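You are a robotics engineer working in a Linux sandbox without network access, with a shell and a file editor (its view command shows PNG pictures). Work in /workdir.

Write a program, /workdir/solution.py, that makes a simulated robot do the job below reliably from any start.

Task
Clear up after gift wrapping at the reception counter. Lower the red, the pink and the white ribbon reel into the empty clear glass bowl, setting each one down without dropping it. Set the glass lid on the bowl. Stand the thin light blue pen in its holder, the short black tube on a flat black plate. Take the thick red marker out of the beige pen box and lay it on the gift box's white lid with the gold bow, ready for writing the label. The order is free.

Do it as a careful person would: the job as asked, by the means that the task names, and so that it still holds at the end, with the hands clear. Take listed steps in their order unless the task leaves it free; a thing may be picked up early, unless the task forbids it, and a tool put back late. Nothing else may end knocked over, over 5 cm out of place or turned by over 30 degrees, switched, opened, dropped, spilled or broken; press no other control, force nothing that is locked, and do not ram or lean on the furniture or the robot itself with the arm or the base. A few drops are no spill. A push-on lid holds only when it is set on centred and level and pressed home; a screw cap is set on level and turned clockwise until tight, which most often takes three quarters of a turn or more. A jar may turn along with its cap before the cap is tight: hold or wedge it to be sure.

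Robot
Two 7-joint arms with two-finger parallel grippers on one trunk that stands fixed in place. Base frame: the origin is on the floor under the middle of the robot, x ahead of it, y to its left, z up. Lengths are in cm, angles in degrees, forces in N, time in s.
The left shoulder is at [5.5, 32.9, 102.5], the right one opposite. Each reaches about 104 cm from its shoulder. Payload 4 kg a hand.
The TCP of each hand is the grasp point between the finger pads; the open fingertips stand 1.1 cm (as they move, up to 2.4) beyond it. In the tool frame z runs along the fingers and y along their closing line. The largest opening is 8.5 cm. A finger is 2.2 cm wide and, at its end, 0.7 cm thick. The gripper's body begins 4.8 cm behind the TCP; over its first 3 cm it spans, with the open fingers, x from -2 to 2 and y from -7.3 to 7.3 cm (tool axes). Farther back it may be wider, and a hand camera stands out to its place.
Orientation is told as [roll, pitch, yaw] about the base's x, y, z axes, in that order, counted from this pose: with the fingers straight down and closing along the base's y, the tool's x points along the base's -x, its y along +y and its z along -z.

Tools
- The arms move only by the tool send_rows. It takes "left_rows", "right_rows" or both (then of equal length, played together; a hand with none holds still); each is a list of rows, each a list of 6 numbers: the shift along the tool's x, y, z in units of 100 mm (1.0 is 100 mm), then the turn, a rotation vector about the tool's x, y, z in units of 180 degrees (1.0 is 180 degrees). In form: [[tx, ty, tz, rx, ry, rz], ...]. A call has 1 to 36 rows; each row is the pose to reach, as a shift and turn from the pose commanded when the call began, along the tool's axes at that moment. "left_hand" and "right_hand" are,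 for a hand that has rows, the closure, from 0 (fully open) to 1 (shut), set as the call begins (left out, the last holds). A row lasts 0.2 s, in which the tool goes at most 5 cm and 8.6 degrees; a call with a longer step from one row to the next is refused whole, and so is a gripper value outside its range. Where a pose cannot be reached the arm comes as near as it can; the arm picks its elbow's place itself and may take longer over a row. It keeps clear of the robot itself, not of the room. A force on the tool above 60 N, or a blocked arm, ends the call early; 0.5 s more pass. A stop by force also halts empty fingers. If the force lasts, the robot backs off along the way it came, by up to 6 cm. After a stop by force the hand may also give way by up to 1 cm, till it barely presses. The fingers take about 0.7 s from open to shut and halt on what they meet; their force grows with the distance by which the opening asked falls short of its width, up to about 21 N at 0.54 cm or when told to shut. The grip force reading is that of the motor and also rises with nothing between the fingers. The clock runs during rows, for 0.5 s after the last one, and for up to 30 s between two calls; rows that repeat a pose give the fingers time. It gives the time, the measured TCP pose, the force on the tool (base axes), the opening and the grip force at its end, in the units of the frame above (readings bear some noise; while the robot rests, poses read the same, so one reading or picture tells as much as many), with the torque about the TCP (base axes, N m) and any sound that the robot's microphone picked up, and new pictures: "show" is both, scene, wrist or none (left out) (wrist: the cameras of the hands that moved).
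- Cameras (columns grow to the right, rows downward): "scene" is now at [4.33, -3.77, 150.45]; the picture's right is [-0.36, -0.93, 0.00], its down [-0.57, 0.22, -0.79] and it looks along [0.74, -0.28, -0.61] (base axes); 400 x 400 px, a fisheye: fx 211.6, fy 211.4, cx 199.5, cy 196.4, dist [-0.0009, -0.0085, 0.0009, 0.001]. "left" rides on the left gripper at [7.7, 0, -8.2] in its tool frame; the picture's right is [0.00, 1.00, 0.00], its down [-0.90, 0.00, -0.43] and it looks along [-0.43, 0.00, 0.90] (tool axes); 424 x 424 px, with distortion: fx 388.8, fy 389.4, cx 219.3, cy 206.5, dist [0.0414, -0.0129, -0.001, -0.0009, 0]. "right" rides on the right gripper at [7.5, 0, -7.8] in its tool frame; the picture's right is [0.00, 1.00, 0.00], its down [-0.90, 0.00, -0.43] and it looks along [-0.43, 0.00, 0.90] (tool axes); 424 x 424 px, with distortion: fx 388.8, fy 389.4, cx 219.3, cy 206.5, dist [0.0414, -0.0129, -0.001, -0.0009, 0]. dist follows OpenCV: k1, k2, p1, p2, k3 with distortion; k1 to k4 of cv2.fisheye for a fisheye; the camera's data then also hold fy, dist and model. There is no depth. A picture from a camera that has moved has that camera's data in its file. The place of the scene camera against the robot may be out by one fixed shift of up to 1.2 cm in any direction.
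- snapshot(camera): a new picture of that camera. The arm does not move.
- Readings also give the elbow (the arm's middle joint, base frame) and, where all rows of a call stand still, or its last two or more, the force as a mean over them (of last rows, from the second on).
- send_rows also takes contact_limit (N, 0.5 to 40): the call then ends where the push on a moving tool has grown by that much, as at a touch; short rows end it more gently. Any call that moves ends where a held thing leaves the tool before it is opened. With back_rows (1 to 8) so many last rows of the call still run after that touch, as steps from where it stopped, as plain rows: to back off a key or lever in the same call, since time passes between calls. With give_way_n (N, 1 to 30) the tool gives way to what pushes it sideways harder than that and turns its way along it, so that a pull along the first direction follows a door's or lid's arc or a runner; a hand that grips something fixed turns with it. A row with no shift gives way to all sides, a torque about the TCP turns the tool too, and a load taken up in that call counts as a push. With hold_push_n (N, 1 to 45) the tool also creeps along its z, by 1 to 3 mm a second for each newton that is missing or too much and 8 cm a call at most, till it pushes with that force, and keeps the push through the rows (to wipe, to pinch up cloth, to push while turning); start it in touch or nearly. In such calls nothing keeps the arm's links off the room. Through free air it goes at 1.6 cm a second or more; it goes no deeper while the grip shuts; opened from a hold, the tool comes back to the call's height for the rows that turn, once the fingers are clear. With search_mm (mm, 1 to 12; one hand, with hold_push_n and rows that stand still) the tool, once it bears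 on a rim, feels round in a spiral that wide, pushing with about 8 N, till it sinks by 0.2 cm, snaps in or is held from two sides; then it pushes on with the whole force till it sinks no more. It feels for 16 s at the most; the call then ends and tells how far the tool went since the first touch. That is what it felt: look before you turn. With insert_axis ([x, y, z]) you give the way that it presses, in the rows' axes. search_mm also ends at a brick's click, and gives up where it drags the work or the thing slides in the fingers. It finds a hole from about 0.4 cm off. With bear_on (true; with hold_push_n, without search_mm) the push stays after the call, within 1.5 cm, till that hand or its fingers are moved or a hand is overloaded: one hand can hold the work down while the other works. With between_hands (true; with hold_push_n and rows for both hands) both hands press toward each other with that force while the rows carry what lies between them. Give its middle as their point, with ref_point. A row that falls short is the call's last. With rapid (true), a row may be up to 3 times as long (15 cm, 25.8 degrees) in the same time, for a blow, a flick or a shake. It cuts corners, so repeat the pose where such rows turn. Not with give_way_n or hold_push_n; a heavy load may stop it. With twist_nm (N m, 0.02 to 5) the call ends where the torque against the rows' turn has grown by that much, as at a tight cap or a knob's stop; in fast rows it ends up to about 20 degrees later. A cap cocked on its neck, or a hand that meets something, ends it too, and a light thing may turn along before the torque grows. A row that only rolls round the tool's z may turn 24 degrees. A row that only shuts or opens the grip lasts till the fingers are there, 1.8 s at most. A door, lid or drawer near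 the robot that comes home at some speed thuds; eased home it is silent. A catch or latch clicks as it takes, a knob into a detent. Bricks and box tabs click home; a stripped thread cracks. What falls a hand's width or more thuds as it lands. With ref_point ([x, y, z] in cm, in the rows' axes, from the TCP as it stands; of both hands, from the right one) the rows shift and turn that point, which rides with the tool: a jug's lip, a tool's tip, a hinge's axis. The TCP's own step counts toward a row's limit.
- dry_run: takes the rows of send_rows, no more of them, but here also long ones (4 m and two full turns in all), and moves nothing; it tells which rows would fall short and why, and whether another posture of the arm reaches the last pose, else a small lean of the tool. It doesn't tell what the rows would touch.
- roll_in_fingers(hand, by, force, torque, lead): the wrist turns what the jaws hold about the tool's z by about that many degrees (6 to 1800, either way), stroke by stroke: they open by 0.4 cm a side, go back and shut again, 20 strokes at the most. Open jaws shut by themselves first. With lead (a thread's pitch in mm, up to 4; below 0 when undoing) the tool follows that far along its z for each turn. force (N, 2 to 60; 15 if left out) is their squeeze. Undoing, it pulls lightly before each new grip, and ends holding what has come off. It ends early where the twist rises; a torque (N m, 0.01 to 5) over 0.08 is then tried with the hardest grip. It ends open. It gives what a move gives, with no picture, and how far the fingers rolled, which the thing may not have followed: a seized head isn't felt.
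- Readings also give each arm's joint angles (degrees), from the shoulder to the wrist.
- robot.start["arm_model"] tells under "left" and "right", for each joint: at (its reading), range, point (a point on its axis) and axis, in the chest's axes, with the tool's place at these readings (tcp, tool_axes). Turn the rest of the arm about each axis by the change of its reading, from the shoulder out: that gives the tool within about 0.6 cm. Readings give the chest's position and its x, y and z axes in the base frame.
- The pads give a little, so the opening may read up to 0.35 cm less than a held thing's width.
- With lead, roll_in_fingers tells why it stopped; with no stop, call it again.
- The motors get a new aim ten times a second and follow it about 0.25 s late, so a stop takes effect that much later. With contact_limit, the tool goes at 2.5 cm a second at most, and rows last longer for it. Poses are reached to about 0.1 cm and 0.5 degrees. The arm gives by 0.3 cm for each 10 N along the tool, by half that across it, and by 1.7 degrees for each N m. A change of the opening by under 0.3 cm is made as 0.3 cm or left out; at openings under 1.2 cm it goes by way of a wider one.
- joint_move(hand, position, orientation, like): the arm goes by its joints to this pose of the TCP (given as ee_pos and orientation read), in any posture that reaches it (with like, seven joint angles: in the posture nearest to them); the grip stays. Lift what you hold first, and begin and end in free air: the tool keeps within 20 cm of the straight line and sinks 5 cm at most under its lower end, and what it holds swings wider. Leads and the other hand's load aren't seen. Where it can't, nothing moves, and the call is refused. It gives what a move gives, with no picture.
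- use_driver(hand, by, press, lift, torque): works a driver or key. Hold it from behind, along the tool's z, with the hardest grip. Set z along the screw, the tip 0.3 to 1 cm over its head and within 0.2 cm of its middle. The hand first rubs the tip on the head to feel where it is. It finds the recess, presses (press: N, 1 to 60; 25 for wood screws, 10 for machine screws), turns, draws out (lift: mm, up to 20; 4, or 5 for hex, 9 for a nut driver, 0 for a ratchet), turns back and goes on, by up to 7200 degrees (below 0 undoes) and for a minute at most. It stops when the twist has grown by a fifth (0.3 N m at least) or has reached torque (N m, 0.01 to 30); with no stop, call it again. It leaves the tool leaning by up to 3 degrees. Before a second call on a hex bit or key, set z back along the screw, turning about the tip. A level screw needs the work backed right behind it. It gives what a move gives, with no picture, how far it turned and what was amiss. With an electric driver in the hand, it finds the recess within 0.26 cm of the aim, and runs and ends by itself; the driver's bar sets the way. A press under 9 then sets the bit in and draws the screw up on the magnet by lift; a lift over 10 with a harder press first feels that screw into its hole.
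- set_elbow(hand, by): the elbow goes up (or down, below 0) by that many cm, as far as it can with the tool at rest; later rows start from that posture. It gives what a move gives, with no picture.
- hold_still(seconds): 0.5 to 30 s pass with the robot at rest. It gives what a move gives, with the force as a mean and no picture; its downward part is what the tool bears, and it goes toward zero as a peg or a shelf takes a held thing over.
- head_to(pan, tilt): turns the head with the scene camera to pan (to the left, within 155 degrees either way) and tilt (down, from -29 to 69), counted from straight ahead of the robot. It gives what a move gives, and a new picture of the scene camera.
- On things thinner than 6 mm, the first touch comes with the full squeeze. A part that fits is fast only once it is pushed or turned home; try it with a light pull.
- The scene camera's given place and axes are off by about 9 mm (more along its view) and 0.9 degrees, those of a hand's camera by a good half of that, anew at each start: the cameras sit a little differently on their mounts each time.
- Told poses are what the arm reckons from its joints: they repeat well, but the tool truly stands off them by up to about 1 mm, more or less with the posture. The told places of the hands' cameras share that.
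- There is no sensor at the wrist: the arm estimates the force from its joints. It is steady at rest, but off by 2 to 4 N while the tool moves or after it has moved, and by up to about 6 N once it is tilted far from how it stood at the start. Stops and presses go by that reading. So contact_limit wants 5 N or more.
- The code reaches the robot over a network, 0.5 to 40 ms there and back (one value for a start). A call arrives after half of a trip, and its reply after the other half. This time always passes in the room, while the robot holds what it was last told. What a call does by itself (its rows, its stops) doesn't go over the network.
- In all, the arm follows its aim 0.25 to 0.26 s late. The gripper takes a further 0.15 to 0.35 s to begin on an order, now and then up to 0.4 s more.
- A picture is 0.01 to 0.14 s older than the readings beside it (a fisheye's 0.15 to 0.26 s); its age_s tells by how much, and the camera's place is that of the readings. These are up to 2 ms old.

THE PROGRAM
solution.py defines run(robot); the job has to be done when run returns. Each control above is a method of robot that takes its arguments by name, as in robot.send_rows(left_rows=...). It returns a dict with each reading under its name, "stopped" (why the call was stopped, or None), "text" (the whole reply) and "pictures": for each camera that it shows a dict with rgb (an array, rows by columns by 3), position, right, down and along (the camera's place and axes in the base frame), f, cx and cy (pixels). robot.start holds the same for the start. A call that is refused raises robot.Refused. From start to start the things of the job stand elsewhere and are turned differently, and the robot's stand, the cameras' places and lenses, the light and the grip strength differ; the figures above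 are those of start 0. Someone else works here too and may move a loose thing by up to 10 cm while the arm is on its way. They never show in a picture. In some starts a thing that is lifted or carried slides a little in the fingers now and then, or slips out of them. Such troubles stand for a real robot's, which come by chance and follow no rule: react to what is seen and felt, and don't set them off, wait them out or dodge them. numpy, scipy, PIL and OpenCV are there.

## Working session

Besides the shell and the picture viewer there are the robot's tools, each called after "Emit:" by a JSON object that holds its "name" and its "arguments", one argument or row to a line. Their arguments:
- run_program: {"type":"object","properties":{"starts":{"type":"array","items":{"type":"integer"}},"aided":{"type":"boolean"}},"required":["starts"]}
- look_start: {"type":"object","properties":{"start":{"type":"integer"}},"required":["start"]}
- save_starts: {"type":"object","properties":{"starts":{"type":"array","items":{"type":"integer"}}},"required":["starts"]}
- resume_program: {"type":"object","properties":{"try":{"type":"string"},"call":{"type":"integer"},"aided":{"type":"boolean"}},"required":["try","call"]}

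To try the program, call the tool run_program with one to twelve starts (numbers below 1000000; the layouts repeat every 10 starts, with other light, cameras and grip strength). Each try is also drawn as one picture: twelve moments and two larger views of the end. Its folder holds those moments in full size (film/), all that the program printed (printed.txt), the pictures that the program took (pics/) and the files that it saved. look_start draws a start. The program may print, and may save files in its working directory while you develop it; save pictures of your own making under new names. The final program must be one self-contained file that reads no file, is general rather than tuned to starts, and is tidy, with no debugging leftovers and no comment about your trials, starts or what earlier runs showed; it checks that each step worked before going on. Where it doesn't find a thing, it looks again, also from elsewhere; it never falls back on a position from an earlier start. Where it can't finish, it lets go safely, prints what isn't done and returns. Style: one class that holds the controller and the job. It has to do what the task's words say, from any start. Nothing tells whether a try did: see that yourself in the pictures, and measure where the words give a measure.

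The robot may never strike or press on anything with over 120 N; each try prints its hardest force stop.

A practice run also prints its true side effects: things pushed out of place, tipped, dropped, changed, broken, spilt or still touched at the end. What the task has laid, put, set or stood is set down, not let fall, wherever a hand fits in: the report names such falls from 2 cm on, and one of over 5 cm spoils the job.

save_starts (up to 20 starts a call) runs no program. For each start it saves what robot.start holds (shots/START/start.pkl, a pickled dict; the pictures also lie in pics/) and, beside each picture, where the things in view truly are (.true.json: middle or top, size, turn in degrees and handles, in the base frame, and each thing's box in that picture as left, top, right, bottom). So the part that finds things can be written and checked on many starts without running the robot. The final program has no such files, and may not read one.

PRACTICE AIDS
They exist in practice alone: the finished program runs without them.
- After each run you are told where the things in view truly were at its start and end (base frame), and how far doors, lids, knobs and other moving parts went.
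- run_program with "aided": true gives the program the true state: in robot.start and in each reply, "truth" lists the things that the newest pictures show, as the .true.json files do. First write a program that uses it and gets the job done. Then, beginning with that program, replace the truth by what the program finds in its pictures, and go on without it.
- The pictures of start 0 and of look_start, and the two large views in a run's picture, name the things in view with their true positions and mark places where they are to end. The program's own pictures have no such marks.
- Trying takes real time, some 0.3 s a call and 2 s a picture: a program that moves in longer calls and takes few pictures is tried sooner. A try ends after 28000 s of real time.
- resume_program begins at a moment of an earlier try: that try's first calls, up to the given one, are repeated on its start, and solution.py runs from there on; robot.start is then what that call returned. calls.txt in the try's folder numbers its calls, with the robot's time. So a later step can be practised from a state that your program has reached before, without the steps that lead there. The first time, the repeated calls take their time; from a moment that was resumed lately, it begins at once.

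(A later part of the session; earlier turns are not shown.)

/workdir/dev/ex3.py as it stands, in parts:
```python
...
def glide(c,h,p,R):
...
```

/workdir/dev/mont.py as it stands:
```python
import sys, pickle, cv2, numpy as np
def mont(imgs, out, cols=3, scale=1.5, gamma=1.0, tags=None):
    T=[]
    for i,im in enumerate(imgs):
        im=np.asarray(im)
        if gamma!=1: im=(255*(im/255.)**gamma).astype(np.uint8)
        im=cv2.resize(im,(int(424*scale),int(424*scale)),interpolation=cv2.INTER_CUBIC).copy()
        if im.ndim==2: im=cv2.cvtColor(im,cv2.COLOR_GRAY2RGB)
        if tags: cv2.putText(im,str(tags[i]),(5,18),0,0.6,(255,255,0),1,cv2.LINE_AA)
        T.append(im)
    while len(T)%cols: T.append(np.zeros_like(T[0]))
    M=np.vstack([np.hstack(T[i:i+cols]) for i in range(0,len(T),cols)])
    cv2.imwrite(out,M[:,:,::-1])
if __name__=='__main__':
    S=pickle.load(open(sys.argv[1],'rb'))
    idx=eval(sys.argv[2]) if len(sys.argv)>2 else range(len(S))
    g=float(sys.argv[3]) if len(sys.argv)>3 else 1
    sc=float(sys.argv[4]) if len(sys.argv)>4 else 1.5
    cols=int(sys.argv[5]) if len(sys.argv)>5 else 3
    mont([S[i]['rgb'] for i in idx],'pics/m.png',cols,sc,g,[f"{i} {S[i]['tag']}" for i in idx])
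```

Emit:
{"name": "run_program", "arguments": {
  "starts": [20,21,22,23,24,25,26,27,28,29,17,15],
  "aided": true
}}

```text
start 20: the program ran to its end; ended at 65 s after 31 calls; force stops 0; side effects: none; picture: runs/005_start20/film.png
truly, at the start (base frame, cm): ribbon spool middle [54.5, -13.0, 101.3], turned -90.0 degrees; crystal bowl middle [67.0, -11.6, 103.8], turned -90.0 degrees; ribbon spool middle [56.0, -22.0, 101.3], turned -90.0 degrees; ribbon spool middle [70.9, 23.8, 101.3], turned 5.0 degrees; crystal lid middle [73.0, 9.0, 105.0], turned -90.0 degrees; desk pen middle [58.0, -4.8, 100.5], turned 0.0 degrees; penstand top [73.3, -26.2, 101.2], turned -134.0 degrees; gift box lid middle [63.5, -46.4, 105.7], turned -85.0 degrees; ball timer top middle [59.0, -31.2, 105.8], turned to 0.0 degrees (shut 0.0, open 330.0); red ball timer middle [59.0, -31.2, 102.0], turned -90.0 degrees; magazine middle [78.0, 40.5, 109.0], turned -15.0 degrees; appointment folder middle [79.0, 40.5, 110.2], turned -16.0 degrees; magazine middle [79.0, 42.5, 108.3], turned -24.0 degrees; magazine middle [80.0, 44.5, 107.6], turned -15.0 degrees
truly, at the end (base frame, cm): ribbon spool middle [54.5, -13.0, 101.3], turned -90.0 degrees; crystal bowl middle [67.0, -11.6, 103.8], turned -90.0 degrees; ribbon spool middle [56.0, -22.0, 101.3], turned -90.0 degrees; ribbon spool middle [70.9, 23.8, 101.3], turned 5.0 degrees; crystal lid middle [73.0, 9.0, 105.0], turned -90.0 degrees; desk pen middle [58.0, -4.8, 100.5], turned 0.0 degrees; penstand top [73.3, -26.2, 101.2], turned -134.0 degrees; marker pen middle [75.5, -37.3, 108.6], turned -90.0 degrees; gift box lid middle [63.5, -46.4, 105.7], turned -85.0 degrees; ball timer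 top middle [59.0, -31.2, 105.8], turned to 0.0 degrees (shut 0.0, open 330.0); red ball timer middle [59.0, -31.2, 102.0], turned -90.0 degrees; chocolate gift box middle [63.5, -46.4, 102.5], turned -85.0 degrees; magazine middle [78.0, 40.5, 109.0], turned -15.0 degrees; appointment folder middle [79.0, 40.5, 110.2], turned -16.0 degrees; marker pen middle [78.0, -34.8, 108.9], turned -90.0 degrees; magazine middle [79.0, 42.5, 108.3], turned -24.0 degrees
truly, parts that move: ball timer top turns from 0 (shut) to 330 (open) degrees: 0 at the start, 0 to 0 on the way, 0 at the end
right jm [42.0, -41.94, 132.02] [16.4, -14.0, 21.0, 76.5, 7.5, 81.7, -2.9] 8.3 None
left jm [42.01, 42.03, 132.03] [14.3, -13.9, 20.1, 76.6, 6.5, 81.5, -2.3] 16.9 None
right err 0.11 0.29 [15.6, 0.9, 34.7, 63.7, -13.2, 75.3, 17.3] None
right err 0.06 0.35 [-13.8, 16.2, 36.0, 67.8, -62.6, 100.9, 87.4] None
right err 0.09 0.10 [26.0, -0.8, 4.8, 67.2, 4.3, 71.8, -5.9] None
right err 0.06 0.18 [14.7, 10.6, 17.9, 53.3, -6.0, 92.8, -69.3] None
right err 0.10 0.40 [55.5, 19.2, 4.9, 60.4, 50.6, 97.4, -82.4] None
right err 0.09 0.21 [16.4, 10.0, -11.1, 53.8, 4.8, 92.5, 69.5] None
right err 0.13 0.10 [-5.2, -12.7, 8.2, 76.5, -0.5, 81.2, 3.9] None
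left err 0.08 0.38 [21.1, 4.9, 8.2, 59.4, 8.8, 73.1, -12.8] None
left err 0.07 0.53 [1.0, 6.5, 8.1, 76.0, -47.7, 73.3, 66.3] None
left err 0.16 0.18 [33.1, 9.2, -0.6, 56.1, 9.7, 73.8, -13.0] None
left err 0.08 0.47 [34.3, 14.6, 13.1, 50.1, -2.2, 89.0, -78.1] None
left err 0.06 0.42 [66.3, 23.5, 10.3, 52.1, 44.2, 88.9, -69.9] None
left err 0.08 0.12 [35.0, 16.5, -16.6, 49.1, 11.6, 87.7, 62.5] None
left err 0.12 0.37 [2.8, -12.8, 13.3, 76.5, 2.0, 81.0, 1.8] None

start 21: the program ran to its end; ended at 66 s after 31 calls; force stops 0; side effects: none; picture: runs/005_start21/film.png
truly, at the start (base frame, cm): ribbon spool middle [53.6, -12.5, 101.3], turned -133.0 degrees; crystal bowl middle [70.9, -11.1, 103.8], turned 169.0 degrees; ribbon spool middle [56.0, -22.0, 101.3], turned -90.0 degrees; ribbon spool middle [56.4, 10.9, 101.3], turned -21.0 degrees; crystal lid middle [73.0, 9.0, 105.0], turned -90.0 degrees; desk pen middle [58.0, -4.8, 100.5], turned 0.0 degrees; penstand top [71.0, -26.5, 101.2], turned -90.0 degrees; gift box lid middle [63.5, -46.4, 105.7], turned -85.0 degrees; ball timer top middle [59.0, -31.2, 105.8], turned to 0.0 degrees (shut 0.0, open 330.0); red ball timer middle [59.0, -31.2, 102.0], turned -90.0 degrees; magazine middle [78.0, 40.5, 109.0], turned -15.0 degrees; appointment folder middle [79.0, 40.5, 110.2], turned -16.0 degrees; magazine middle [79.0, 42.5, 108.3], turned -24.0 degrees; magazine middle [80.0, 44.5, 107.6], turned -15.0 degrees
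truly, at the end (base frame, cm): ribbon spool middle [53.6, -12.5, 101.3], turned -133.0 degrees; crystal bowl middle [70.9, -11.1, 103.8], turned 169.0 degrees; ribbon spool middle [56.0, -22.0, 101.3], turned -90.0 degrees; ribbon spool middle [56.4, 10.9, 101.3], turned -21.0 degrees; crystal lid middle [73.0, 9.0, 105.0], turned -90.0 degrees; desk pen middle [58.0, -4.8, 100.5], turned 0.0 degrees; penstand top [71.0, -26.5, 101.2], turned -90.0 degrees; marker pen middle [75.5, -37.3, 108.6], turned -90.0 degrees; gift box lid middle [63.5, -46.4, 105.7], turned -85.0 degrees; ball timer top middle [59.0, -31.2, 105.8], turned to 0.0 degrees (shut 0.0, open 330.0); red ball timer middle [59.0, -31.2, 102.0], turned -90.0 degrees; chocolate gift box middle [63.5, -46.4, 102.5], turned -85.0 degrees; magazine middle [78.0, 40.5, 109.0], turned -15.0 degrees; appointment folder middle [79.0, 40.5, 110.2], turned -16.0 degrees; marker pen middle [78.0, -34.8, 108.9], turned -90.0 degrees; magazine middle [79.0, 42.5, 108.3], turned -24.0 degrees
truly, parts that move: ball timer top turns from 0 (shut) to 330 (open) degrees: 0 at the start, 0 to 0 on the way, 0 at the end
right jm [41.98, -41.99, 131.98] [13.6, -13.9, 19.2, 76.8, 6.8, 81.3, -2.7] 8.6 None
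left jm [42.01, 41.99, 132.0] [17.2, -14.3, 21.3, 76.8, 8.1, 81.4, -3.4] 16.8 None
right err 0.04 0.22 [15.2, 1.0, 34.5, 63.5, -13.4, 75.6, 17.6] None
right err 0.09 0.22 [-14.0, 16.2, 35.7, 67.5, -62.5, 101.2, 87.1] None
right err 0.12 0.25 [25.3, -1.0, 4.2, 67.4, 4.2, 71.6, -5.9] None
right err 0.12 0.50 [13.8, 10.9, 17.3, 52.8, -6.5, 93.3, -68.8] None
right err 0.08 0.28 [55.3, 19.4, 4.3, 60.6, 51.4, 97.4, -83.1] None
right err 0.01 0.23 [16.1, 10.1, -11.5, 53.7, 4.9, 92.7, 69.3] None
right err 0.13 0.26 [-2.9, -13.0, 9.5, 77.0, 0.5, 80.7, 2.7] None
left err 0.10 0.48 [23.4, 4.9, 10.9, 59.5, 8.4, 72.8, -12.7] None
left err 0.13 0.34 [3.4, 6.6, 10.6, 75.4, -47.3, 73.6, 65.6] None
left err 0.11 0.21 [34.3, 8.6, 1.2, 56.9, 8.8, 73.2, -12.4] None
left err 0.07 0.21 [32.7, 14.2, 10.6, 50.8, -1.2, 88.1, -78.2] None
left err 0.13 0.14 [64.9, 23.9, 8.0, 51.0, 44.8, 90.0, -69.7] None
left err 0.06 0.15 [33.7, 16.8, -18.8, 48.8, 12.4, 88.0, 62.1] None
left err 0.22 0.27 [3.6, -13.1, 13.6, 76.4, 2.9, 81.5, 0.9] None

start 22: the program ran to its end; ended at 65 s after 31 calls; force stops 0; side effects: none; picture: runs/005_start22/film.png
truly, at the start (base frame, cm): ribbon spool middle [57.7, -15.9, 101.3], turned 46.0 degrees; crystal bowl middle [72.0, -11.6, 103.8], turned -90.0 degrees; ribbon spool middle [61.0, -22.0, 101.3], turned -90.0 degrees; ribbon spool middle [60.1, 8.6, 101.3], turned -157.0 degrees; crystal lid middle [75.6, 9.6, 105.0], turned -173.0 degrees; desk pen middle [63.0, -4.8, 100.5], turned 0.0 degrees; penstand top [74.4, -26.2, 101.2], turned 71.0 degrees; gift box lid middle [68.5, -46.3, 105.7], turned -85.0 degrees; ball timer top middle [64.0, -31.2, 105.8], turned to 0.0 degrees (shut 0.0, open 330.0); red ball timer middle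 [64.0, -31.2, 102.0], turned -90.0 degrees
truly, at the end (base frame, cm): ribbon spool middle [57.7, -15.9, 101.3], turned 46.0 degrees; crystal bowl middle [72.0, -11.6, 103.8], turned -90.0 degrees; ribbon spool middle [61.0, -22.0, 101.3], turned -90.0 degrees; ribbon spool middle [60.1, 8.6, 101.3], turned -157.0 degrees; crystal lid middle [75.6, 9.6, 105.0], turned -173.0 degrees; desk pen middle [63.0, -4.8, 100.5], turned 0.0 degrees; penstand top [74.4, -26.2, 101.2], turned 71.0 degrees; marker pen middle [80.5, -37.3, 108.6], turned -90.0 degrees; gift box lid middle [68.5, -46.3, 105.7], turned -85.0 degrees; ball timer top middle [64.0, -31.2, 105.8], turned to 0.0 degrees (shut 0.0, open 330.0); red ball timer middle [64.0, -31.2, 102.0], turned -90.0 degrees; chocolate gift box middle [68.5, -46.3, 102.5], turned -85.0 degrees
truly, parts that move: ball timer top turns from 0 (shut) to 330 (open) degrees: 0 at the start, 0 to 0 on the way, 0 at the end
right jm [41.95, -42.01, 131.96] [15.6, -14.0, 20.7, 76.6, 7.2, 81.7, -2.5] 8.8 None
left jm [41.97, 42.07, 132.03] [16.5, -14.1, 21.0, 76.6, 7.7, 81.6, -3.2] 17.0 None
right err 0.14 0.34 [15.0, 0.9, 34.0, 63.6, -13.1, 75.4, 17.2] None
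right err 0.06 0.21 [-14.2, 16.5, 35.5, 67.1, -62.6, 101.3, 86.8] None
right err 0.09 0.32 [25.0, -1.1, 3.6, 67.9, 4.7, 71.1, -6.3] None
right err 0.03 0.08 [13.8, 10.5, 16.6, 53.3, -5.7, 92.7, -69.6] None
right err 0.01 0.17 [54.8, 19.2, 3.6, 60.7, 51.5, 97.4, -83.1] None
right err 0.10 0.26 [15.3, 9.9, -12.4, 54.0, 5.1, 92.4, 68.9] None
right err 0.12 0.19 [-4.3, -12.4, 8.8, 76.4, -0.1, 81.0, 3.6] None
left err 0.06 0.13 [22.9, 4.8, 10.1, 59.8, 8.8, 72.6, -12.5] None
left err 0.11 0.44 [2.9, 6.5, 10.2, 75.9, -48.0, 73.4, 66.2] None
left err 0.09 0.20 [34.2, 8.8, 1.1, 56.6, 8.8, 73.5, -12.3] None
left err 0.12 0.32 [32.4, 14.6, 10.5, 50.2, -1.5, 88.7, -78.3] None
left err 0.14 0.41 [65.2, 23.8, 8.0, 51.4, 45.2, 89.9, -70.2] None
left err 0.04 0.23 [33.5, 16.8, -18.9, 48.8, 12.4, 88.0, 62.0] None
left err 0.27 0.37 [4.2, -13.3, 13.8, 76.5, 3.2, 81.4, 0.3] None

start 23: the program ran to its end; ended at 63 s after 31 calls; force stops 0; side effects: none; picture: runs/005_start23/film.png
truly, at the start (base frame, cm): ribbon spool middle [59.5, -13.0, 101.3], turned -90.0 degrees; crystal bowl middle [72.0, -11.6, 103.8], turned -90.0 degrees; ribbon spool middle [61.0, -22.0, 101.3], turned -90.0 degrees; ribbon spool middle [58.5, -3.9, 101.3], turned -14.0 degrees; crystal lid middle [80.3, 10.2, 105.0], turned 167.0 degrees; desk pen middle [63.0, -4.8, 100.5], turned 0.0 degrees; penstand top [76.0, -26.5, 101.2], turned -90.0 degrees; marker pen middle [80.5, -37.3, 108.6], turned -90.0 degrees; gift box lid middle [68.5, -46.4, 105.7], turned -85.0 degrees; ball timer top middle [64.0, -31.2, 105.8], turned to 0.0 degrees (shut 0.0, open 330.0); red ball timer middle [64.0, -31.2, 102.0], turned -90.0 degrees
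truly, at the end (base frame, cm): ribbon spool middle [59.5, -13.0, 101.3], turned -90.0 degrees; crystal bowl middle [72.0, -11.6, 103.8], turned -90.0 degrees; ribbon spool middle [61.0, -22.0, 101.3], turned -90.0 degrees; ribbon spool middle [58.5, -3.9, 101.3], turned -14.0 degrees; crystal lid middle [80.3, 10.2, 105.0], turned 167.0 degrees; desk pen middle [63.0, -4.8, 100.5], turned 0.0 degrees; penstand top [76.0, -26.5, 101.2], turned -90.0 degrees; marker pen middle [80.5, -37.3, 108.6], turned -90.0 degrees; gift box lid middle [68.5, -46.4, 105.7], turned -85.0 degrees; ball timer top middle [64.0, -31.2, 105.8], turned to 0.0 degrees (shut 0.0, open 330.0); red ball timer middle [64.0, -31.2, 102.0], turned -90.0 degrees; chocolate gift box middle [68.5, -46.4, 102.5], turned -85.0 degrees
truly, parts that move: ball timer top turns from 0 (shut) to 330 (open) degrees: 0 at the start, 0 to 0 on the way, 0 at the end
right jm [41.95, -42.04, 131.94] [17.2, -14.3, 21.4, 76.9, 8.1, 81.5, -3.5] 8.6 None
left jm [41.98, 42.03, 131.95] [17.7, -14.2, 22.0, 76.6, 7.8, 81.7, -3.3] 15.8 None
right err 0.11 0.30 [16.4, 1.0, 36.0, 63.5, -13.9, 75.7, 18.2] None
right err 0.09 0.27 [-13.3, 16.3, 36.9, 67.5, -62.9, 101.4, 87.1] None
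right err 0.10 0.20 [26.5, -0.8, 5.2, 67.1, 4.7, 71.8, -6.2] None
right err 0.14 0.16 [14.9, 10.6, 18.3, 53.5, -6.4, 92.6, -69.0] None
right err 0.12 0.22 [55.8, 19.0, 5.1, 60.9, 51.0, 97.1, -82.7] None
right err 0.09 0.19 [16.4, 10.1, -10.9, 53.8, 4.6, 92.5, 69.5] None
right err 0.16 0.32 [-4.9, -12.9, 8.2, 76.8, -0.3, 80.8, 3.6] None
left err 0.13 0.36 [24.0, 4.6, 11.0, 60.1, 9.1, 72.2, -12.7] None
left err 0.13 0.32 [3.5, 6.5, 11.1, 76.0, -48.2, 73.6, 66.2] None
left err 0.12 0.25 [35.2, 9.1, 2.1, 56.2, 8.9, 74.0, -12.5] None
left err 0.14 0.20 [33.2, 14.4, 11.4, 50.7, -1.6, 88.3, -77.9] None
left err 0.15 0.31 [65.2, 23.7, 8.8, 50.9, 44.2, 89.7, -69.3] None
left err 0.05 0.17 [34.3, 16.4, -17.9, 49.5, 12.3, 87.4, 62.1] None
left err 0.05 0.18 [4.2, -13.0, 14.1, 76.4, 2.8, 81.1, 0.9] None

start 24: the program ran to its end; ended at 64 s after 31 calls; force stops 0; side effects: none; picture: runs/005_start24/film.png
truly, at the start (base frame, cm): ribbon spool middle [58.0, -10.4, 101.3], turned 4.0 degrees; crystal bowl middle [75.7, -12.0, 103.8], turned -177.0 degrees; ribbon spool middle [62.9, -21.1, 101.3], turned -28.0 degrees; ribbon spool middle [86.6, 22.2, 101.3], turned 156.0 degrees; crystal lid middle [78.0, 9.0, 105.0], turned -90.0 degrees; desk pen middle [63.0, -4.8, 100.5], turned 0.0 degrees; penstand top [78.6, -26.5, 101.2], turned 102.0 degrees; gift box lid middle [68.5, -46.4, 105.7], turned -85.0 degrees; ball timer top middle [64.0, -31.2, 105.8], turned to 0.0 degrees (shut 0.0, open 330.0); red ball timer middle [64.0, -31.2, 102.0], turned -90.0 degrees
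truly, at the end (base frame, cm): ribbon spool middle [58.0, -10.4, 101.3], turned 4.0 degrees; crystal bowl middle [75.7, -12.0, 103.8], turned -177.0 degrees; ribbon spool middle [62.9, -21.1, 101.3], turned -28.0 degrees; ribbon spool middle [86.6, 22.2, 101.3], turned 156.0 degrees; crystal lid middle [78.0, 9.0, 105.0], turned -90.0 degrees; desk pen middle [63.0, -4.8, 100.5], turned 0.0 degrees; penstand top [78.6, -26.5, 101.2], turned 102.0 degrees; marker pen middle [80.5, -37.3, 108.6], turned -90.0 degrees; gift box lid middle [68.5, -46.4, 105.7], turned -85.0 degrees; ball timer top middle [64.0, -31.2, 105.8], turned to 0.0 degrees (shut 0.0, open 330.0); red ball timer middle [64.0, -31.2, 102.0], turned -90.0 degrees; chocolate gift box middle [68.5, -46.4, 102.5], turned -85.0 degrees
truly, parts that move: ball timer top turns from 0 (shut) to 330 (open) degrees: 0 at the start, 0 to 0 on the way, 0 at the end
right jm [41.95, -41.98, 132.04] [14.1, -14.1, 19.6, 76.9, 6.8, 81.2, -2.4] 8.6 None
left jm [42.03, 42.03, 131.98] [15.8, -13.9, 20.8, 76.5, 7.2, 81.7, -2.6] 16.8 None
right err 0.12 0.20 [13.4, 0.9, 32.5, 63.9, -13.2, 75.2, 17.5] None
right err 0.07 0.07 [-13.2, 16.4, 37.0, 67.2, -62.8, 101.6, 87.0] None
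right err 0.09 0.32 [26.7, -0.7, 5.6, 66.9, 4.2, 72.2, -5.9] None
right err 0.09 0.24 [15.2, 10.3, 18.6, 53.8, -6.5, 92.2, -69.1] None
right err 0.10 0.41 [56.0, 19.0, 5.4, 61.0, 50.8, 96.9, -82.5] None
right err 0.05 0.16 [16.7, 9.9, -10.4, 54.1, 4.3, 92.2, 69.7] None
right err 0.12 0.28 [-4.8, -12.7, 8.5, 76.7, -0.3, 81.0, 3.4] None
left err 0.11 0.27 [22.3, 4.6, 9.2, 60.1, 9.2, 72.2, -12.9] None
left err 0.06 0.20 [2.6, 6.4, 9.6, 75.7, -47.4, 73.4, 65.3] None
left err 0.02 0.32 [33.4, 8.7, 0.2, 56.9, 9.0, 73.1, -12.6] None
left err 0.05 0.29 [32.3, 14.5, 9.5, 50.2, -0.6, 88.6, -78.6] None
left err 0.10 0.24 [65.5, 23.6, 9.5, 51.2, 43.9, 89.5, -69.3] None
left err 0.04 0.27 [34.4, 16.3, -17.1, 49.7, 11.5, 87.2, 62.4] None
left err 0.10 0.14 [2.3, -12.8, 12.9, 76.2, 2.1, 81.3, 1.4] None

start 25: the program ran to its end; ended at 64 s after 31 calls; force stops 0; side effects: none; picture: runs/005_start25/film.png
truly, at the start (base frame, cm): ribbon spool middle [53.4, -9.0, 101.3], turned -172.0 degrees; crystal bowl middle [67.0, -11.6, 103.8], turned -90.0 degrees; ribbon spool middle [68.5, -24.5, 101.3], turned -1.0 degrees; ribbon spool middle [73.8, 21.5, 101.3], turned 67.0 degrees; crystal lid middle [73.0, 9.0, 105.0], turned -90.0 degrees; desk pen middle [58.0, -4.8, 100.5], turned 0.0 degrees; penstand top [75.7, -27.0, 101.2], turned 18.0 degrees; marker pen middle [75.5, -37.3, 108.6], turned -90.0 degrees; gift box lid middle [63.5, -46.4, 105.7], turned -85.0 degrees; ball timer top middle [59.0, -31.2, 105.8], turned to 0.0 degrees (shut 0.0, open 330.0); red ball timer middle [59.0, -31.2, 102.0], turned -90.0 degrees; magazine middle [78.0, 40.5, 109.0], turned -15.0 degrees; appointment folder middle [79.0, 40.5, 110.2], turned -16.0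 degrees; magazine middle [79.0, 42.5, 108.3], turned -24.0 degrees; magazine middle [80.0, 44.5, 107.6], turned -15.0 degrees
truly, at the end (base frame, cm): ribbon spool middle [53.4, -9.0, 101.3], turned -172.0 degrees; crystal bowl middle [67.0, -11.6, 103.8], turned -90.0 degrees; ribbon spool middle [68.5, -24.5, 101.3], turned -1.0 degrees; ribbon spool middle [73.8, 21.5, 101.3], turned 67.0 degrees; crystal lid middle [73.0, 9.0, 105.0], turned -90.0 degrees; desk pen middle [58.0, -4.8, 100.5], turned 0.0 degrees; penstand top [75.7, -27.0, 101.2], turned 18.0 degrees; marker pen middle [75.5, -37.3, 108.6], turned -90.0 degrees; gift box lid middle [63.5, -46.4, 105.7], turned -85.0 degrees; ball timer top middle [59.0, -31.2, 105.8], turned to 0.0 degrees (shut 0.0, open 330.0); red ball timer middle [59.0, -31.2, 102.0], turned -90.0 degrees; chocolate gift box middle [63.5, -46.4, 102.5], turned -85.0 degrees; magazine middle [78.0, 40.5, 109.0], turned -15.0 degrees; appointment folder middle [79.0, 40.5, 110.2], turned -16.0 degrees; marker pen middle [78.0, -34.8, 108.9], turned -90.0 degrees; magazine middle [79.0, 42.5, 108.3], turned -24.0 degrees
truly, parts that move: ball timer top turns from 0 (shut) to 330 (open) degrees: 0 at the start, 0 to 0 on the way, 0 at the end
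right jm [41.96, -42.01, 131.99] [14.0, -13.9, 19.6, 76.8, 6.8, 81.4, -2.4] 8.6 None
left jm [42.0, 42.05, 132.02] [16.5, -14.2, 21.3, 76.7, 7.4, 81.5, -2.7] 16.8 None
right err 0.12 0.24 [13.3, 1.1, 32.9, 63.6, -14.1, 75.5, 17.9] None
right err 0.10 0.30 [-12.7, 16.2, 37.2, 67.6, -62.5, 101.2, 86.9] None
right err 0.11 0.49 [26.4, -1.2, 5.4, 67.7, 4.1, 71.3, -5.5] None
right err 0.15 0.45 [14.7, 10.7, 18.4, 52.9, -6.5, 93.3, -69.2] None
right err 0.17 0.31 [55.9, 19.3, 5.2, 60.9, 51.1, 96.9, -82.9] None
right err 0.12 0.33 [16.6, 9.5, -10.6, 54.6, 4.4, 91.9, 69.2] None
right err 0.15 0.55 [-4.9, -12.1, 8.3, 75.7, -0.1, 81.7, 3.9] None
left err 0.05 0.56 [23.1, 4.8, 9.9, 59.9, 9.4, 72.5, -13.3] None
left err 0.11 0.34 [2.4, 6.8, 9.9, 75.3, -47.9, 74.1, 65.8] None
left err 0.12 0.37 [34.0, 8.5, 0.6, 57.4, 9.3, 72.9, -12.6] None
left err 0.10 0.23 [32.6, 14.5, 10.0, 50.4, -0.9, 88.4, -78.9] None
left err 0.10 0.17 [64.6, 23.6, 7.4, 51.4, 45.0, 89.8, -69.7] None
left err 0.09 0.31 [33.4, 16.9, -19.2, 48.9, 12.4, 87.9, 62.1] None
left err 0.19 0.22 [3.6, -13.2, 13.3, 76.4, 3.0, 81.3, 0.8] None

start 26: the program ran to its end; ended at 64 s after 31 calls; force stops 0; side effects: none; picture: runs/005_start26/film.png
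truly, at the start (base frame, cm): ribbon spool middle [52.7, -15.2, 101.3], turned 74.0 degrees; crystal bowl middle [67.0, -11.6, 103.8], turned -90.0 degrees; ribbon spool middle [56.0, -22.0, 101.3], turned -90.0 degrees; ribbon spool middle [53.0, -6.6, 101.3], turned 14.0 degrees; crystal lid middle [73.0, 9.0, 105.0], turned -90.0 degrees; desk pen middle [58.0, -4.8, 100.5], turned 0.0 degrees; penstand top [76.8, -26.4, 101.2], turned 105.0 degrees; gift box lid middle [63.5, -46.4, 105.7], turned -85.0 degrees; ball timer top middle [59.0, -31.2, 105.8], turned to 0.0 degrees (shut 0.0, open 330.0); red ball timer middle [59.0, -31.2, 102.0], turned -90.0 degrees; magazine middle [78.0, 40.5, 109.0], turned -15.0 degrees; appointment folder middle [79.0, 40.5, 110.2], turned -16.0 degrees; magazine middle [79.0, 42.5, 108.3], turned -24.0 degrees; magazine middle [80.0, 44.5, 107.6], turned -15.0 degrees
truly, at the end (base frame, cm): ribbon spool middle [52.7, -15.2, 101.3], turned 74.0 degrees; crystal bowl middle [67.0, -11.6, 103.8], turned -90.0 degrees; ribbon spool middle [56.0, -22.0, 101.3], turned -90.0 degrees; ribbon spool middle [53.0, -6.6, 101.3], turned 14.0 degrees; crystal lid middle [73.0, 9.0, 105.0], turned -90.0 degrees; desk pen middle [58.0, -4.8, 100.5], turned 0.0 degrees; penstand top [76.8, -26.4, 101.2], turned 105.0 degrees; marker pen middle [75.5, -37.3, 108.6], turned -90.0 degrees; gift box lid middle [63.5, -46.4, 105.7], turned -85.0 degrees; ball timer top middle [59.0, -31.2, 105.8], turned to 0.0 degrees (shut 0.0, open 330.0); red ball timer middle [59.0, -31.2, 102.0], turned -90.0 degrees; chocolate gift box middle [63.5, -46.4, 102.5], turned -85.0 degrees; magazine middle [78.0, 40.5, 109.0], turned -15.0 degrees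; appointment folder middle [79.0, 40.5, 110.2], turned -16.0 degrees; marker pen middle [78.0, -34.8, 108.9], turned -90.0 degrees; magazine middle [79.0, 42.5, 108.3], turned -24.0 degrees
truly, parts that move: ball timer top turns from 0 (shut) to 330 (open) degrees: 0 at the start, 0 to 0 on the way, 0 at the end
right jm [42.04, -41.98, 132.03] [15.8, -13.8, 20.7, 76.4, 7.4, 81.8, -2.8] 8.6 None
left jm [41.98, 41.98, 131.97] [17.6, -14.1, 21.7, 76.6, 8.1, 81.8, -3.6] 16.5 None
right err 0.13 0.43 [15.2, 0.6, 34.5, 64.1, -13.5, 75.0, 17.6] None
right err 0.06 0.12 [-13.8, 16.3, 35.9, 67.5, -62.5, 101.2, 87.2] None
right err 0.09 0.10 [25.8, -0.8, 4.5, 67.1, 4.5, 71.9, -6.1] None
right err 0.06 0.32 [14.3, 10.8, 17.7, 52.9, -6.3, 93.2, -69.2] None
right err 0.09 0.47 [55.5, 18.8, 4.3, 61.4, 51.3, 96.8, -83.2] None
right err 0.05 0.29 [16.2, 10.0, -11.4, 54.0, 5.0, 92.4, 69.0] None
right err 0.07 0.00 [-2.8, -12.6, 9.8, 76.4, 0.4, 81.1, 3.0] None
left err 0.10 0.25 [23.8, 4.5, 11.1, 60.2, 8.5, 72.1, -12.3] None
left err 0.07 0.30 [3.9, 6.4, 11.3, 75.9, -48.1, 73.6, 66.0] None
left err 0.08 0.32 [35.4, 9.0, 2.2, 56.5, 9.2, 73.7, -12.7] None
left err 0.12 0.19 [33.2, 14.5, 11.6, 50.5, -1.8, 88.4, -78.0] None
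left err 0.12 0.23 [65.4, 23.5, 8.8, 51.6, 44.5, 89.5, -69.5] None
left err 0.07 0.25 [34.5, 16.5, -17.8, 49.2, 12.4, 87.6, 62.0] None
left err 0.15 0.34 [3.9, -12.8, 14.1, 76.4, 2.5, 81.2, 1.3] None

start 27: the program ran to its end; ended at 65 s after 31 calls; force stops 0; side effects: none; picture: runs/005_start27/film.png
truly, at the start (base frame, cm): ribbon spool middle [54.5, -18.0, 101.3], turned -90.0 degrees; crystal bowl middle [67.0, -16.6, 103.8], turned -90.0 degrees; ribbon spool middle [56.0, -27.0, 101.3], turned -90.0 degrees; ribbon spool middle [60.9, 21.0, 101.3], turned -34.0 degrees; crystal lid middle [73.0, 4.0, 105.0], turned -90.0 degrees; desk pen middle [58.0, -9.8, 100.5], turned 0.0 degrees; penstand top [73.8, -31.0, 101.2], turned 129.0 degrees; gift box lid middle [63.5, -51.4, 105.7], turned -85.0 degrees; appointment folder middle [79.0, 35.5, 110.2], turned -16.0 degrees; magazine middle [79.0, 37.5, 108.3], turned -24.0 degrees; style book middle [81.0, 40.7, 105.5], turned -18.0 degrees; style book middle [81.0, 41.1, 103.3], turned -23.0 degrees; style book middle [81.0, 41.5, 101.1], turned -28.0 degrees; ball timer top middle [59.0, -36.2, 105.8], turned to 0.0 degrees (shut 0.0, open 330.0); red ball timer middle [59.0, -36.2, 102.0], turned -90.0 degrees
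truly, at the end (base frame, cm): ribbon spool middle [54.5, -18.0, 101.3], turned -90.0 degrees; crystal bowl middle [67.0, -16.6, 103.8], turned -90.0 degrees; ribbon spool middle [56.0, -27.0, 101.3], turned -90.0 degrees; ribbon spool middle [60.9, 21.0, 101.3], turned -34.0 degrees; crystal lid middle [73.0, 4.0, 105.0], turned -90.0 degrees; desk pen middle [58.0, -9.8, 100.5], turned 0.0 degrees; penstand top [73.8, -31.0, 101.2], turned 129.0 degrees; marker pen middle [75.5, -42.3, 108.6], turned -90.0 degrees; gift box lid middle [63.5, -51.4, 105.7], turned -85.0 degrees; ball timer top middle [59.0, -36.2, 105.8], turned to 0.0 degrees (shut 0.0, open 330.0); red ball timer middle [59.0, -36.2, 102.0], turned -90.0 degrees; chocolate gift box middle [63.5, -51.4, 102.5], turned -85.0 degrees; marker pen middle [78.0, -39.8, 108.9], turned -90.0 degrees; magazine middle [78.0, 35.5, 109.0], turned -15.0 degrees; appointment folder middle [79.0, 35.5, 110.2], turned -16.0 degrees; magazine middle [79.0, 37.5, 108.3], turned -24.0 degrees
truly, parts that move: ball timer top turns from 0 (shut) to 330 (open) degrees: 0 at the start, 0 to 0 on the way, 0 at the end
right jm [41.99, -41.96, 132.03] [15.7, -14.1, 20.3, 76.8, 7.6, 81.4, -3.1] 8.6 None
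left jm [41.98, 42.03, 131.97] [17.6, -14.5, 21.6, 77.0, 8.2, 81.3, -3.7] 17.3 None
right err 0.07 0.24 [14.8, 1.1, 34.7, 63.4, -14.2, 75.9, 17.9] None
right err 0.03 0.34 [-13.9, 16.0, 35.5, 67.6, -62.0, 100.6, 86.9] None
right err 0.17 0.51 [25.0, -1.1, 4.3, 67.4, 3.6, 71.6, -5.2] None
right err 0.06 0.47 [14.2, 10.6, 17.0, 53.2, -5.6, 92.9, -70.0] None
right err 0.07 0.36 [55.1, 18.9, 3.9, 61.3, 51.5, 97.0, -83.2] None
right err 0.10 0.28 [15.5, 10.1, -12.0, 53.7, 4.7, 92.5, 69.6] None
right err 0.13 0.10 [-3.4, -12.8, 9.2, 76.8, 0.3, 80.9, 3.0] None
left err 0.11 0.21 [23.7, 4.9, 11.1, 59.8, 8.3, 72.7, -12.4] None
left err 0.13 0.16 [3.6, 6.5, 11.1, 75.7, -47.9, 73.8, 66.1] None
left err 0.06 0.08 [34.8, 8.9, 1.8, 56.4, 8.8, 73.7, -12.4] None
left err 0.02 0.40 [33.2, 14.7, 11.2, 50.0, -1.3, 89.0, -78.6] None
left err 0.09 0.17 [65.2, 23.5, 8.3, 51.7, 44.7, 89.5, -69.8] None
left err 0.02 0.26 [34.3, 16.8, -18.1, 48.7, 12.4, 88.1, 62.1] None
left err 0.06 0.10 [4.2, -13.2, 14.0, 76.7, 2.9, 81.0, 0.9] None

start 28: the program ran to its end; ended at 65 s after 31 calls; force stops 0; side effects: none; picture: runs/005_start28/film.png
truly, at the start (base frame, cm): ribbon spool middle [59.5, -13.0, 101.3], turned -90.0 degrees; crystal bowl middle [72.0, -11.6, 103.8], turned -90.0 degrees; ribbon spool middle [61.0, -22.0, 101.3], turned -90.0 degrees; ribbon spool middle [71.5, 24.8, 101.3], turned -152.0 degrees; crystal lid middle [78.0, 9.0, 105.0], turned -90.0 degrees; desk pen middle [63.0, -4.8, 100.5], turned 0.0 degrees; gift box lid middle [68.5, -46.4, 105.7], turned -85.0 degrees; ball timer top middle [64.0, -31.2, 105.8], turned to 0.0 degrees (shut 0.0, open 330.0); red ball timer middle [64.0, -31.2, 102.0], turned -90.0 degrees
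truly, at the end (base frame, cm): ribbon spool middle [59.5, -13.0, 101.3], turned -90.0 degrees; crystal bowl middle [72.0, -11.6, 103.8], turned -90.0 degrees; ribbon spool middle [61.0, -22.0, 101.3], turned -90.0 degrees; ribbon spool middle [71.5, 24.8, 101.3], turned -152.0 degrees; crystal lid middle [78.0, 9.0, 105.0], turned -90.0 degrees; desk pen middle [63.0, -4.8, 100.5], turned 0.0 degrees; penstand top [81.6, -26.2, 101.2], turned 134.0 degrees; marker pen middle [80.5, -37.3, 108.6], turned -90.0 degrees; gift box lid middle [68.5, -46.4, 105.7], turned -85.0 degrees; ball timer top middle [64.0, -31.2, 105.8], turned to 0.0 degrees (shut 0.0, open 330.0); red ball timer middle [64.0, -31.2, 102.0], turned -90.0 degrees; chocolate gift box middle [68.5, -46.4, 102.5], turned -85.0 degrees
truly, parts that move: ball timer top turns from 0 (shut) to 330 (open) degrees: 0 at the start, 0 to 0 on the way, 0 at the end
right jm [41.96, -42.0, 131.99] [13.9, -13.9, 19.5, 76.7, 6.7, 81.5, -2.4] 8.5 None
left jm [42.03, 42.02, 132.0] [14.6, -14.1, 20.1, 76.9, 6.8, 81.1, -2.5] 16.6 None
right err 0.11 0.28 [13.4, 1.0, 32.6, 63.4, -13.4, 75.6, 17.4] None
right err 0.03 0.35 [-13.4, 16.5, 36.8, 67.4, -63.1, 101.7, 87.4] None
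right err 0.14 0.24 [26.4, -0.9, 5.1, 67.4, 4.4, 71.7, -5.8] None
right err 0.09 0.32 [14.9, 10.5, 18.1, 53.4, -5.9, 92.8, -69.3] None
right err 0.14 0.51 [55.4, 19.1, 4.9, 60.2, 50.6, 97.2, -82.5] None
right err 0.12 0.34 [16.4, 9.8, -10.9, 54.2, 4.8, 92.0, 69.3] None
right err 0.11 0.32 [-5.5, -12.4, 8.1, 76.4, -0.6, 81.3, 4.0] None
left err 0.10 0.24 [21.5, 4.7, 8.3, 60.1, 9.2, 72.4, -12.8] None
left err 0.05 0.20 [1.2, 6.5, 8.2, 75.8, -47.6, 73.3, 65.7] None
left err 0.06 0.25 [33.0, 9.1, -0.5, 56.1, 9.4, 73.9, -12.9] None
left err 0.09 0.20 [34.1, 14.2, 12.3, 51.0, -1.6, 88.0, -78.1] None
left err 0.04 0.20 [65.7, 23.5, 9.5, 51.6, 44.0, 89.2, -69.4] None
left err 0.09 0.20 [34.4, 16.6, -17.3, 49.0, 11.8, 87.9, 62.4] None
left err 0.15 0.41 [2.1, -13.4, 12.7, 77.3, 2.1, 80.5, 1.2] None

start 29: the program ran to its end; ended at 65 s after 31 calls; force stops 0; side effects: none; picture: runs/005_start29/film.png
truly, at the start (base frame, cm): ribbon spool middle [53.1, -9.1, 101.3], turned 111.0 degrees; crystal bowl middle [70.6, -10.7, 103.8], turned -93.0 degrees; ribbon spool middle [56.9, -20.0, 101.3], turned 45.0 degrees; ribbon spool middle [76.8, 22.7, 101.3], turned -153.0 degrees; crystal lid middle [73.0, 9.0, 105.0], turned -90.0 degrees; desk pen middle [58.0, -4.8, 100.5], turned 0.0 degrees; penstand top [71.0, -26.5, 101.2], turned -90.0 degrees; gift box lid middle [63.5, -46.4, 105.7], turned -85.0 degrees; appointment folder middle [79.0, 40.5, 110.2], turned -16.0 degrees; style book middle [81.0, 46.1, 103.3], turned -23.0 degrees; style book middle [81.0, 46.5, 101.1], turned -28.0 degrees; ball timer top middle [59.0, -31.2, 105.8], turned to 0.0 degrees (shut 0.0, open 330.0); red ball timer middle [59.0, -31.2, 102.0], turned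 -90.0 degrees
truly, at the end (base frame, cm): ribbon spool middle [53.1, -9.1, 101.3], turned 111.0 degrees; crystal bowl middle [70.6, -10.7, 103.8], turned -93.0 degrees; ribbon spool middle [56.9, -20.0, 101.3], turned 45.0 degrees; ribbon spool middle [76.8, 22.7, 101.3], turned -153.0 degrees; crystal lid middle [73.0, 9.0, 105.0], turned -90.0 degrees; desk pen middle [58.0, -4.8, 100.5], turned 0.0 degrees; penstand top [71.0, -26.5, 101.2], turned -90.0 degrees; marker pen middle [75.5, -37.3, 108.6], turned -90.0 degrees; gift box lid middle [63.5, -46.4, 105.7], turned -85.0 degrees; ball timer top middle [59.0, -31.2, 105.8], turned to 0.0 degrees (shut 0.0, open 330.0); red ball timer middle [59.0, -31.2, 102.0], turned -90.0 degrees; chocolate gift box middle [63.5, -46.4, 102.5], turned -85.0 degrees; magazine middle [78.0, 40.5, 109.0], turned -15.0 degrees; appointment folder middle [79.0, 40.5, 110.2], turned -16.0 degrees; marker pen middle [78.0, -34.8, 108.9], turned -90.0 degrees; magazine middle [79.0, 42.5, 108.3], turned -24.0 degrees
truly, parts that move: ball timer top turns from 0 (shut) to 330 (open) degrees: 0 at the start, 0 to 0 on the way, 0 at the end
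right jm [41.99, -42.05, 131.95] [16.1, -14.0, 21.1, 76.7, 7.2, 81.6, -2.8] 8.6 None
left jm [41.96, 42.04, 131.99] [16.3, -14.0, 21.1, 76.5, 7.4, 81.8, -3.0] 17.5 None
right err 0.10 0.18 [15.3, 1.0, 34.8, 63.5, -13.8, 75.6, 18.0] None
right err 0.09 0.43 [-13.3, 15.9, 36.2, 67.8, -62.3, 100.6, 87.1] None
right err 0.06 0.32 [25.6, -1.1, 4.7, 67.5, 3.9, 71.6, -5.7] None
right err 0.08 0.30 [14.3, 10.8, 17.7, 52.8, -6.2, 93.2, -69.1] None
right err 0.03 0.36 [55.6, 19.1, 4.8, 61.1, 51.2, 97.0, -83.1] None
right err 0.05 0.09 [16.3, 10.1, -11.2, 53.8, 4.8, 92.5, 69.2] None
right err 0.10 0.18 [-5.6, -12.5, 8.1, 76.5, -0.7, 81.0, 4.1] None
left err 0.05 0.52 [22.9, 4.4, 9.5, 60.7, 9.6, 71.8, -13.1] None
left err 0.14 0.17 [2.5, 6.4, 9.8, 75.7, -47.7, 73.7, 65.9] None
left err 0.06 0.46 [34.0, 8.9, 1.1, 56.4, 8.6, 73.6, -12.6] None
left err 0.10 0.40 [32.7, 14.4, 10.4, 50.5, -1.1, 88.5, -78.1] None
left err 0.11 0.21 [64.9, 24.0, 8.1, 50.8, 44.8, 90.1, -69.7] None
left err 0.07 0.31 [33.7, 16.8, -18.9, 48.8, 12.5, 88.0, 62.3] None
left err 0.23 0.34 [4.1, -13.2, 13.9, 77.0, 3.0, 81.0, 0.5] None

start 17: the program ran to its end; ended at 65 s after 31 calls; force stops 0; side effects: none; picture: runs/005_start17/film.png
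truly, at the start (base frame, cm): ribbon spool middle [54.5, -18.0, 101.3], turned -90.0 degrees; crystal bowl middle [67.0, -16.6, 103.8], turned -90.0 degrees; ribbon spool middle [56.0, -27.0, 101.3], turned -90.0 degrees; ribbon spool middle [60.9, 21.0, 101.3], turned -33.0 degrees; crystal lid middle [73.0, 4.0, 105.0], turned -90.0 degrees; desk pen middle [58.0, -9.8, 100.5], turned 0.0 degrees; penstand top [73.8, -31.0, 101.2], turned 129.0 degrees; marker pen middle [75.5, -42.3, 108.6], turned -90.0 degrees; gift box lid middle [63.5, -51.3, 105.7], turned -85.0 degrees; ball timer top middle [59.0, -36.2, 105.8], turned to 0.0 degrees (shut 0.0, open 330.0); magazine middle [78.0, 35.5, 109.0], turned -15.0 degrees; red ball timer middle [59.0, -36.2, 102.0], turned -90.0 degrees; appointment folder middle [79.0, 35.5, 110.2], turned -16.0 degrees; magazine middle [79.0, 37.5, 108.3], turned -24.0 degrees; magazine middle [80.0, 39.5, 107.6], turned -15.0 degrees; magazine middle [81.0, 41.5, 106.9], turned -24.0 degrees
truly, at the end (base frame, cm): ribbon spool middle [54.5, -18.0, 101.3], turned -90.0 degrees; crystal bowl middle [67.0, -16.6, 103.8], turned -90.0 degrees; ribbon spool middle [56.0, -27.0, 101.3], turned -90.0 degrees; ribbon spool middle [60.9, 21.0, 101.3], turned -33.0 degrees; crystal lid middle [73.0, 4.0, 105.0], turned -90.0 degrees; desk pen middle [58.0, -9.8, 100.5], turned 0.0 degrees; penstand top [73.8, -31.0, 101.2], turned 129.0 degrees; marker pen middle [75.5, -42.3, 108.6], turned -90.0 degrees; gift box lid middle [63.5, -51.3, 105.7], turned -85.0 degrees; ball timer top middle [59.0, -36.2, 105.8], turned to 0.0 degrees (shut 0.0, open 330.0); red ball timer middle [59.0, -36.2, 102.0], turned -90.0 degrees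; chocolate gift box middle [63.5, -51.3, 102.5], turned -85.0 degrees; marker pen middle [78.0, -39.8, 108.9], turned -90.0 degrees; magazine middle [78.0, 35.5, 109.0], turned -15.0 degrees; appointment folder middle [79.0, 35.5, 110.2], turned -16.0 degrees; magazine middle [79.0, 37.5, 108.3], turned -24.0 degrees
truly, parts that move: ball timer top turns from 0 (shut) to 330 (open) degrees: 0 at the start, 0 to 0 on the way, 0 at the end
right jm [42.0, -41.98, 131.97] [17.9, -14.5, 21.7, 77.1, 8.3, 81.2, -3.5] 8.5 None
left jm [42.0, 41.97, 132.03] [14.8, -14.0, 20.0, 76.7, 7.1, 81.4, -3.0] 17.0 None
right err 0.09 0.48 [17.1, 1.0, 36.4, 63.5, -13.4, 75.7, 17.3] None
right err 0.09 0.28 [-13.2, 16.5, 37.1, 67.4, -63.0, 101.7, 87.4] None
right err 0.18 0.13 [26.8, -0.8, 5.5, 67.0, 4.5, 71.9, -6.1] None
right err 0.13 0.37 [15.1, 10.9, 18.7, 53.0, -6.5, 93.1, -69.0] None
right err 0.15 0.36 [55.9, 19.0, 5.4, 60.7, 50.6, 97.0, -82.5] None
right err 0.11 0.38 [17.1, 9.7, -10.2, 54.5, 4.6, 91.7, 69.1] None
right err 0.16 0.45 [-4.7, -12.5, 8.7, 76.3, -0.4, 81.3, 3.4] None
left err 0.14 0.30 [21.7, 4.4, 8.7, 60.5, 8.7, 72.0, -12.5] None
left err 0.09 0.44 [1.9, 6.5, 8.7, 75.4, -47.0, 73.3, 64.9] None
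left err 0.14 0.28 [33.1, 8.8, -0.2, 56.8, 9.0, 73.3, -12.4] None
left err 0.07 0.37 [32.0, 14.5, 9.2, 50.1, -0.5, 88.8, -78.6] None
left err 0.11 0.32 [66.2, 23.7, 10.3, 51.7, 44.0, 89.0, -69.5] None
left err 0.06 0.29 [35.0, 16.6, -16.6, 49.0, 11.6, 87.9, 62.7] None
left err 0.13 0.26 [2.9, -13.3, 13.2, 77.0, 2.5, 80.7, 1.1] None

start 15: the program ran to its end; ended at 65 s after 31 calls; force stops 0; side effects: none; picture: runs/005_start15/film.png
truly, at the start (base frame, cm): ribbon spool middle [53.4, -9.0, 101.3], turned -172.0 degrees; crystal bowl middle [67.0, -11.6, 103.8], turned -90.0 degrees; ribbon spool middle [68.5, -24.5, 101.3], turned 0.0 degrees; ribbon spool middle [73.8, 21.5, 101.3], turned 67.0 degrees; crystal lid middle [73.0, 9.0, 105.0], turned -90.0 degrees; desk pen middle [58.0, -4.8, 100.5], turned 0.0 degrees; penstand top [75.7, -27.0, 101.2], turned 18.0 degrees; marker pen middle [75.5, -37.3, 108.6], turned -90.0 degrees; gift box lid middle [63.5, -46.3, 105.7], turned -85.0 degrees; appointment folder middle [79.0, 40.5, 110.2], turned -16.0 degrees; style book middle [81.0, 46.1, 103.3], turned -23.0 degrees; style book middle [81.0, 46.5, 101.1], turned -28.0 degrees; ball timer top middle [59.0, -31.2, 105.8], turned to 0.0 degrees (shut 0.0, open 330.0); red ball timer middle [59.0, -31.2, 102.0], turned -90.0 degrees
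truly, at the end (base frame, cm): ribbon spool middle [53.4, -9.0, 101.3], turned -172.0 degrees; crystal bowl middle [67.0, -11.6, 103.8], turned -90.0 degrees; ribbon spool middle [68.5, -24.5, 101.3], turned 0.0 degrees; ribbon spool middle [73.8, 21.5, 101.3], turned 67.0 degrees; crystal lid middle [73.0, 9.0, 105.0], turned -90.0 degrees; desk pen middle [58.0, -4.8, 100.5], turned 0.0 degrees; penstand top [75.7, -27.0, 101.2], turned 18.0 degrees; marker pen middle [75.5, -37.3, 108.6], turned -90.0 degrees; gift box lid middle [63.5, -46.3, 105.7], turned -85.0 degrees; ball timer top middle [59.0, -31.2, 105.8], turned to 0.0 degrees (shut 0.0, open 330.0); red ball timer middle [59.0, -31.2, 102.0], turned -90.0 degrees; chocolate gift box middle [63.5, -46.3, 102.5], turned -85.0 degrees; magazine middle [78.0, 40.5, 109.0], turned -15.0 degrees; appointment folder middle [79.0, 40.5, 110.2], turned -16.0 degrees; marker pen middle [78.0, -34.8, 108.9], turned -90.0 degrees; magazine middle [79.0, 42.5, 108.3], turned -24.0 degrees
truly, parts that move: ball timer top turns from 0 (shut) to 330 (open) degrees: 0 at the start, 0 to 0 on the way, 0 at the end
right jm [42.02, -42.01, 132.03] [16.8, -14.2, 21.2, 76.8, 7.7, 81.4, -3.0] 8.6 None
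left jm [42.05, 41.99, 132.02] [16.8, -14.2, 21.2, 76.7, 7.8, 81.5, -3.5] 17.2 None
right err 0.08 0.50 [16.2, 0.6, 35.3, 64.2, -13.2, 75.0, 17.1] None
right err 0.09 0.45 [-13.6, 16.6, 36.4, 66.6, -62.5, 101.8, 86.7] None
right err 0.09 0.53 [25.9, -1.3, 4.7, 68.0, 4.5, 71.1, -6.2] None
right err 0.11 0.32 [14.6, 10.8, 17.8, 52.9, -6.1, 93.0, -69.3] None
right err 0.20 0.40 [55.6, 18.8, 4.7, 60.9, 50.9, 97.1, -82.7] None
right err 0.05 0.07 [16.4, 10.0, -11.1, 53.9, 4.8, 92.5, 69.3] None
right err 0.09 0.16 [-5.4, -12.6, 8.1, 76.7, -0.6, 80.9, 3.8] None
left err 0.19 0.31 [23.1, 4.7, 10.2, 60.1, 8.6, 72.5, -12.4] None
left err 0.11 0.25 [3.1, 6.5, 10.4, 75.6, -47.6, 73.6, 65.8] None
left err 0.09 0.22 [34.4, 8.9, 1.3, 56.6, 9.0, 73.5, -12.8] None
left err 0.11 0.13 [32.7, 14.5, 10.6, 50.3, -1.2, 88.6, -78.2] None
left err 0.11 0.10 [65.0, 23.7, 8.0, 51.2, 44.9, 89.8, -69.8] None
left err 0.07 0.32 [33.5, 16.5, -18.8, 49.3, 12.2, 87.4, 62.2] None
left err 0.20 0.34 [4.4, -13.1, 13.7, 76.2, 3.4, 81.6, 0.4] None
```

```bash
cd /workdir
python3 dev/mont.py runs/005_start25/sv.pkl 'range(1,13)' 1 1.0 4
```

```text
(no output)
```

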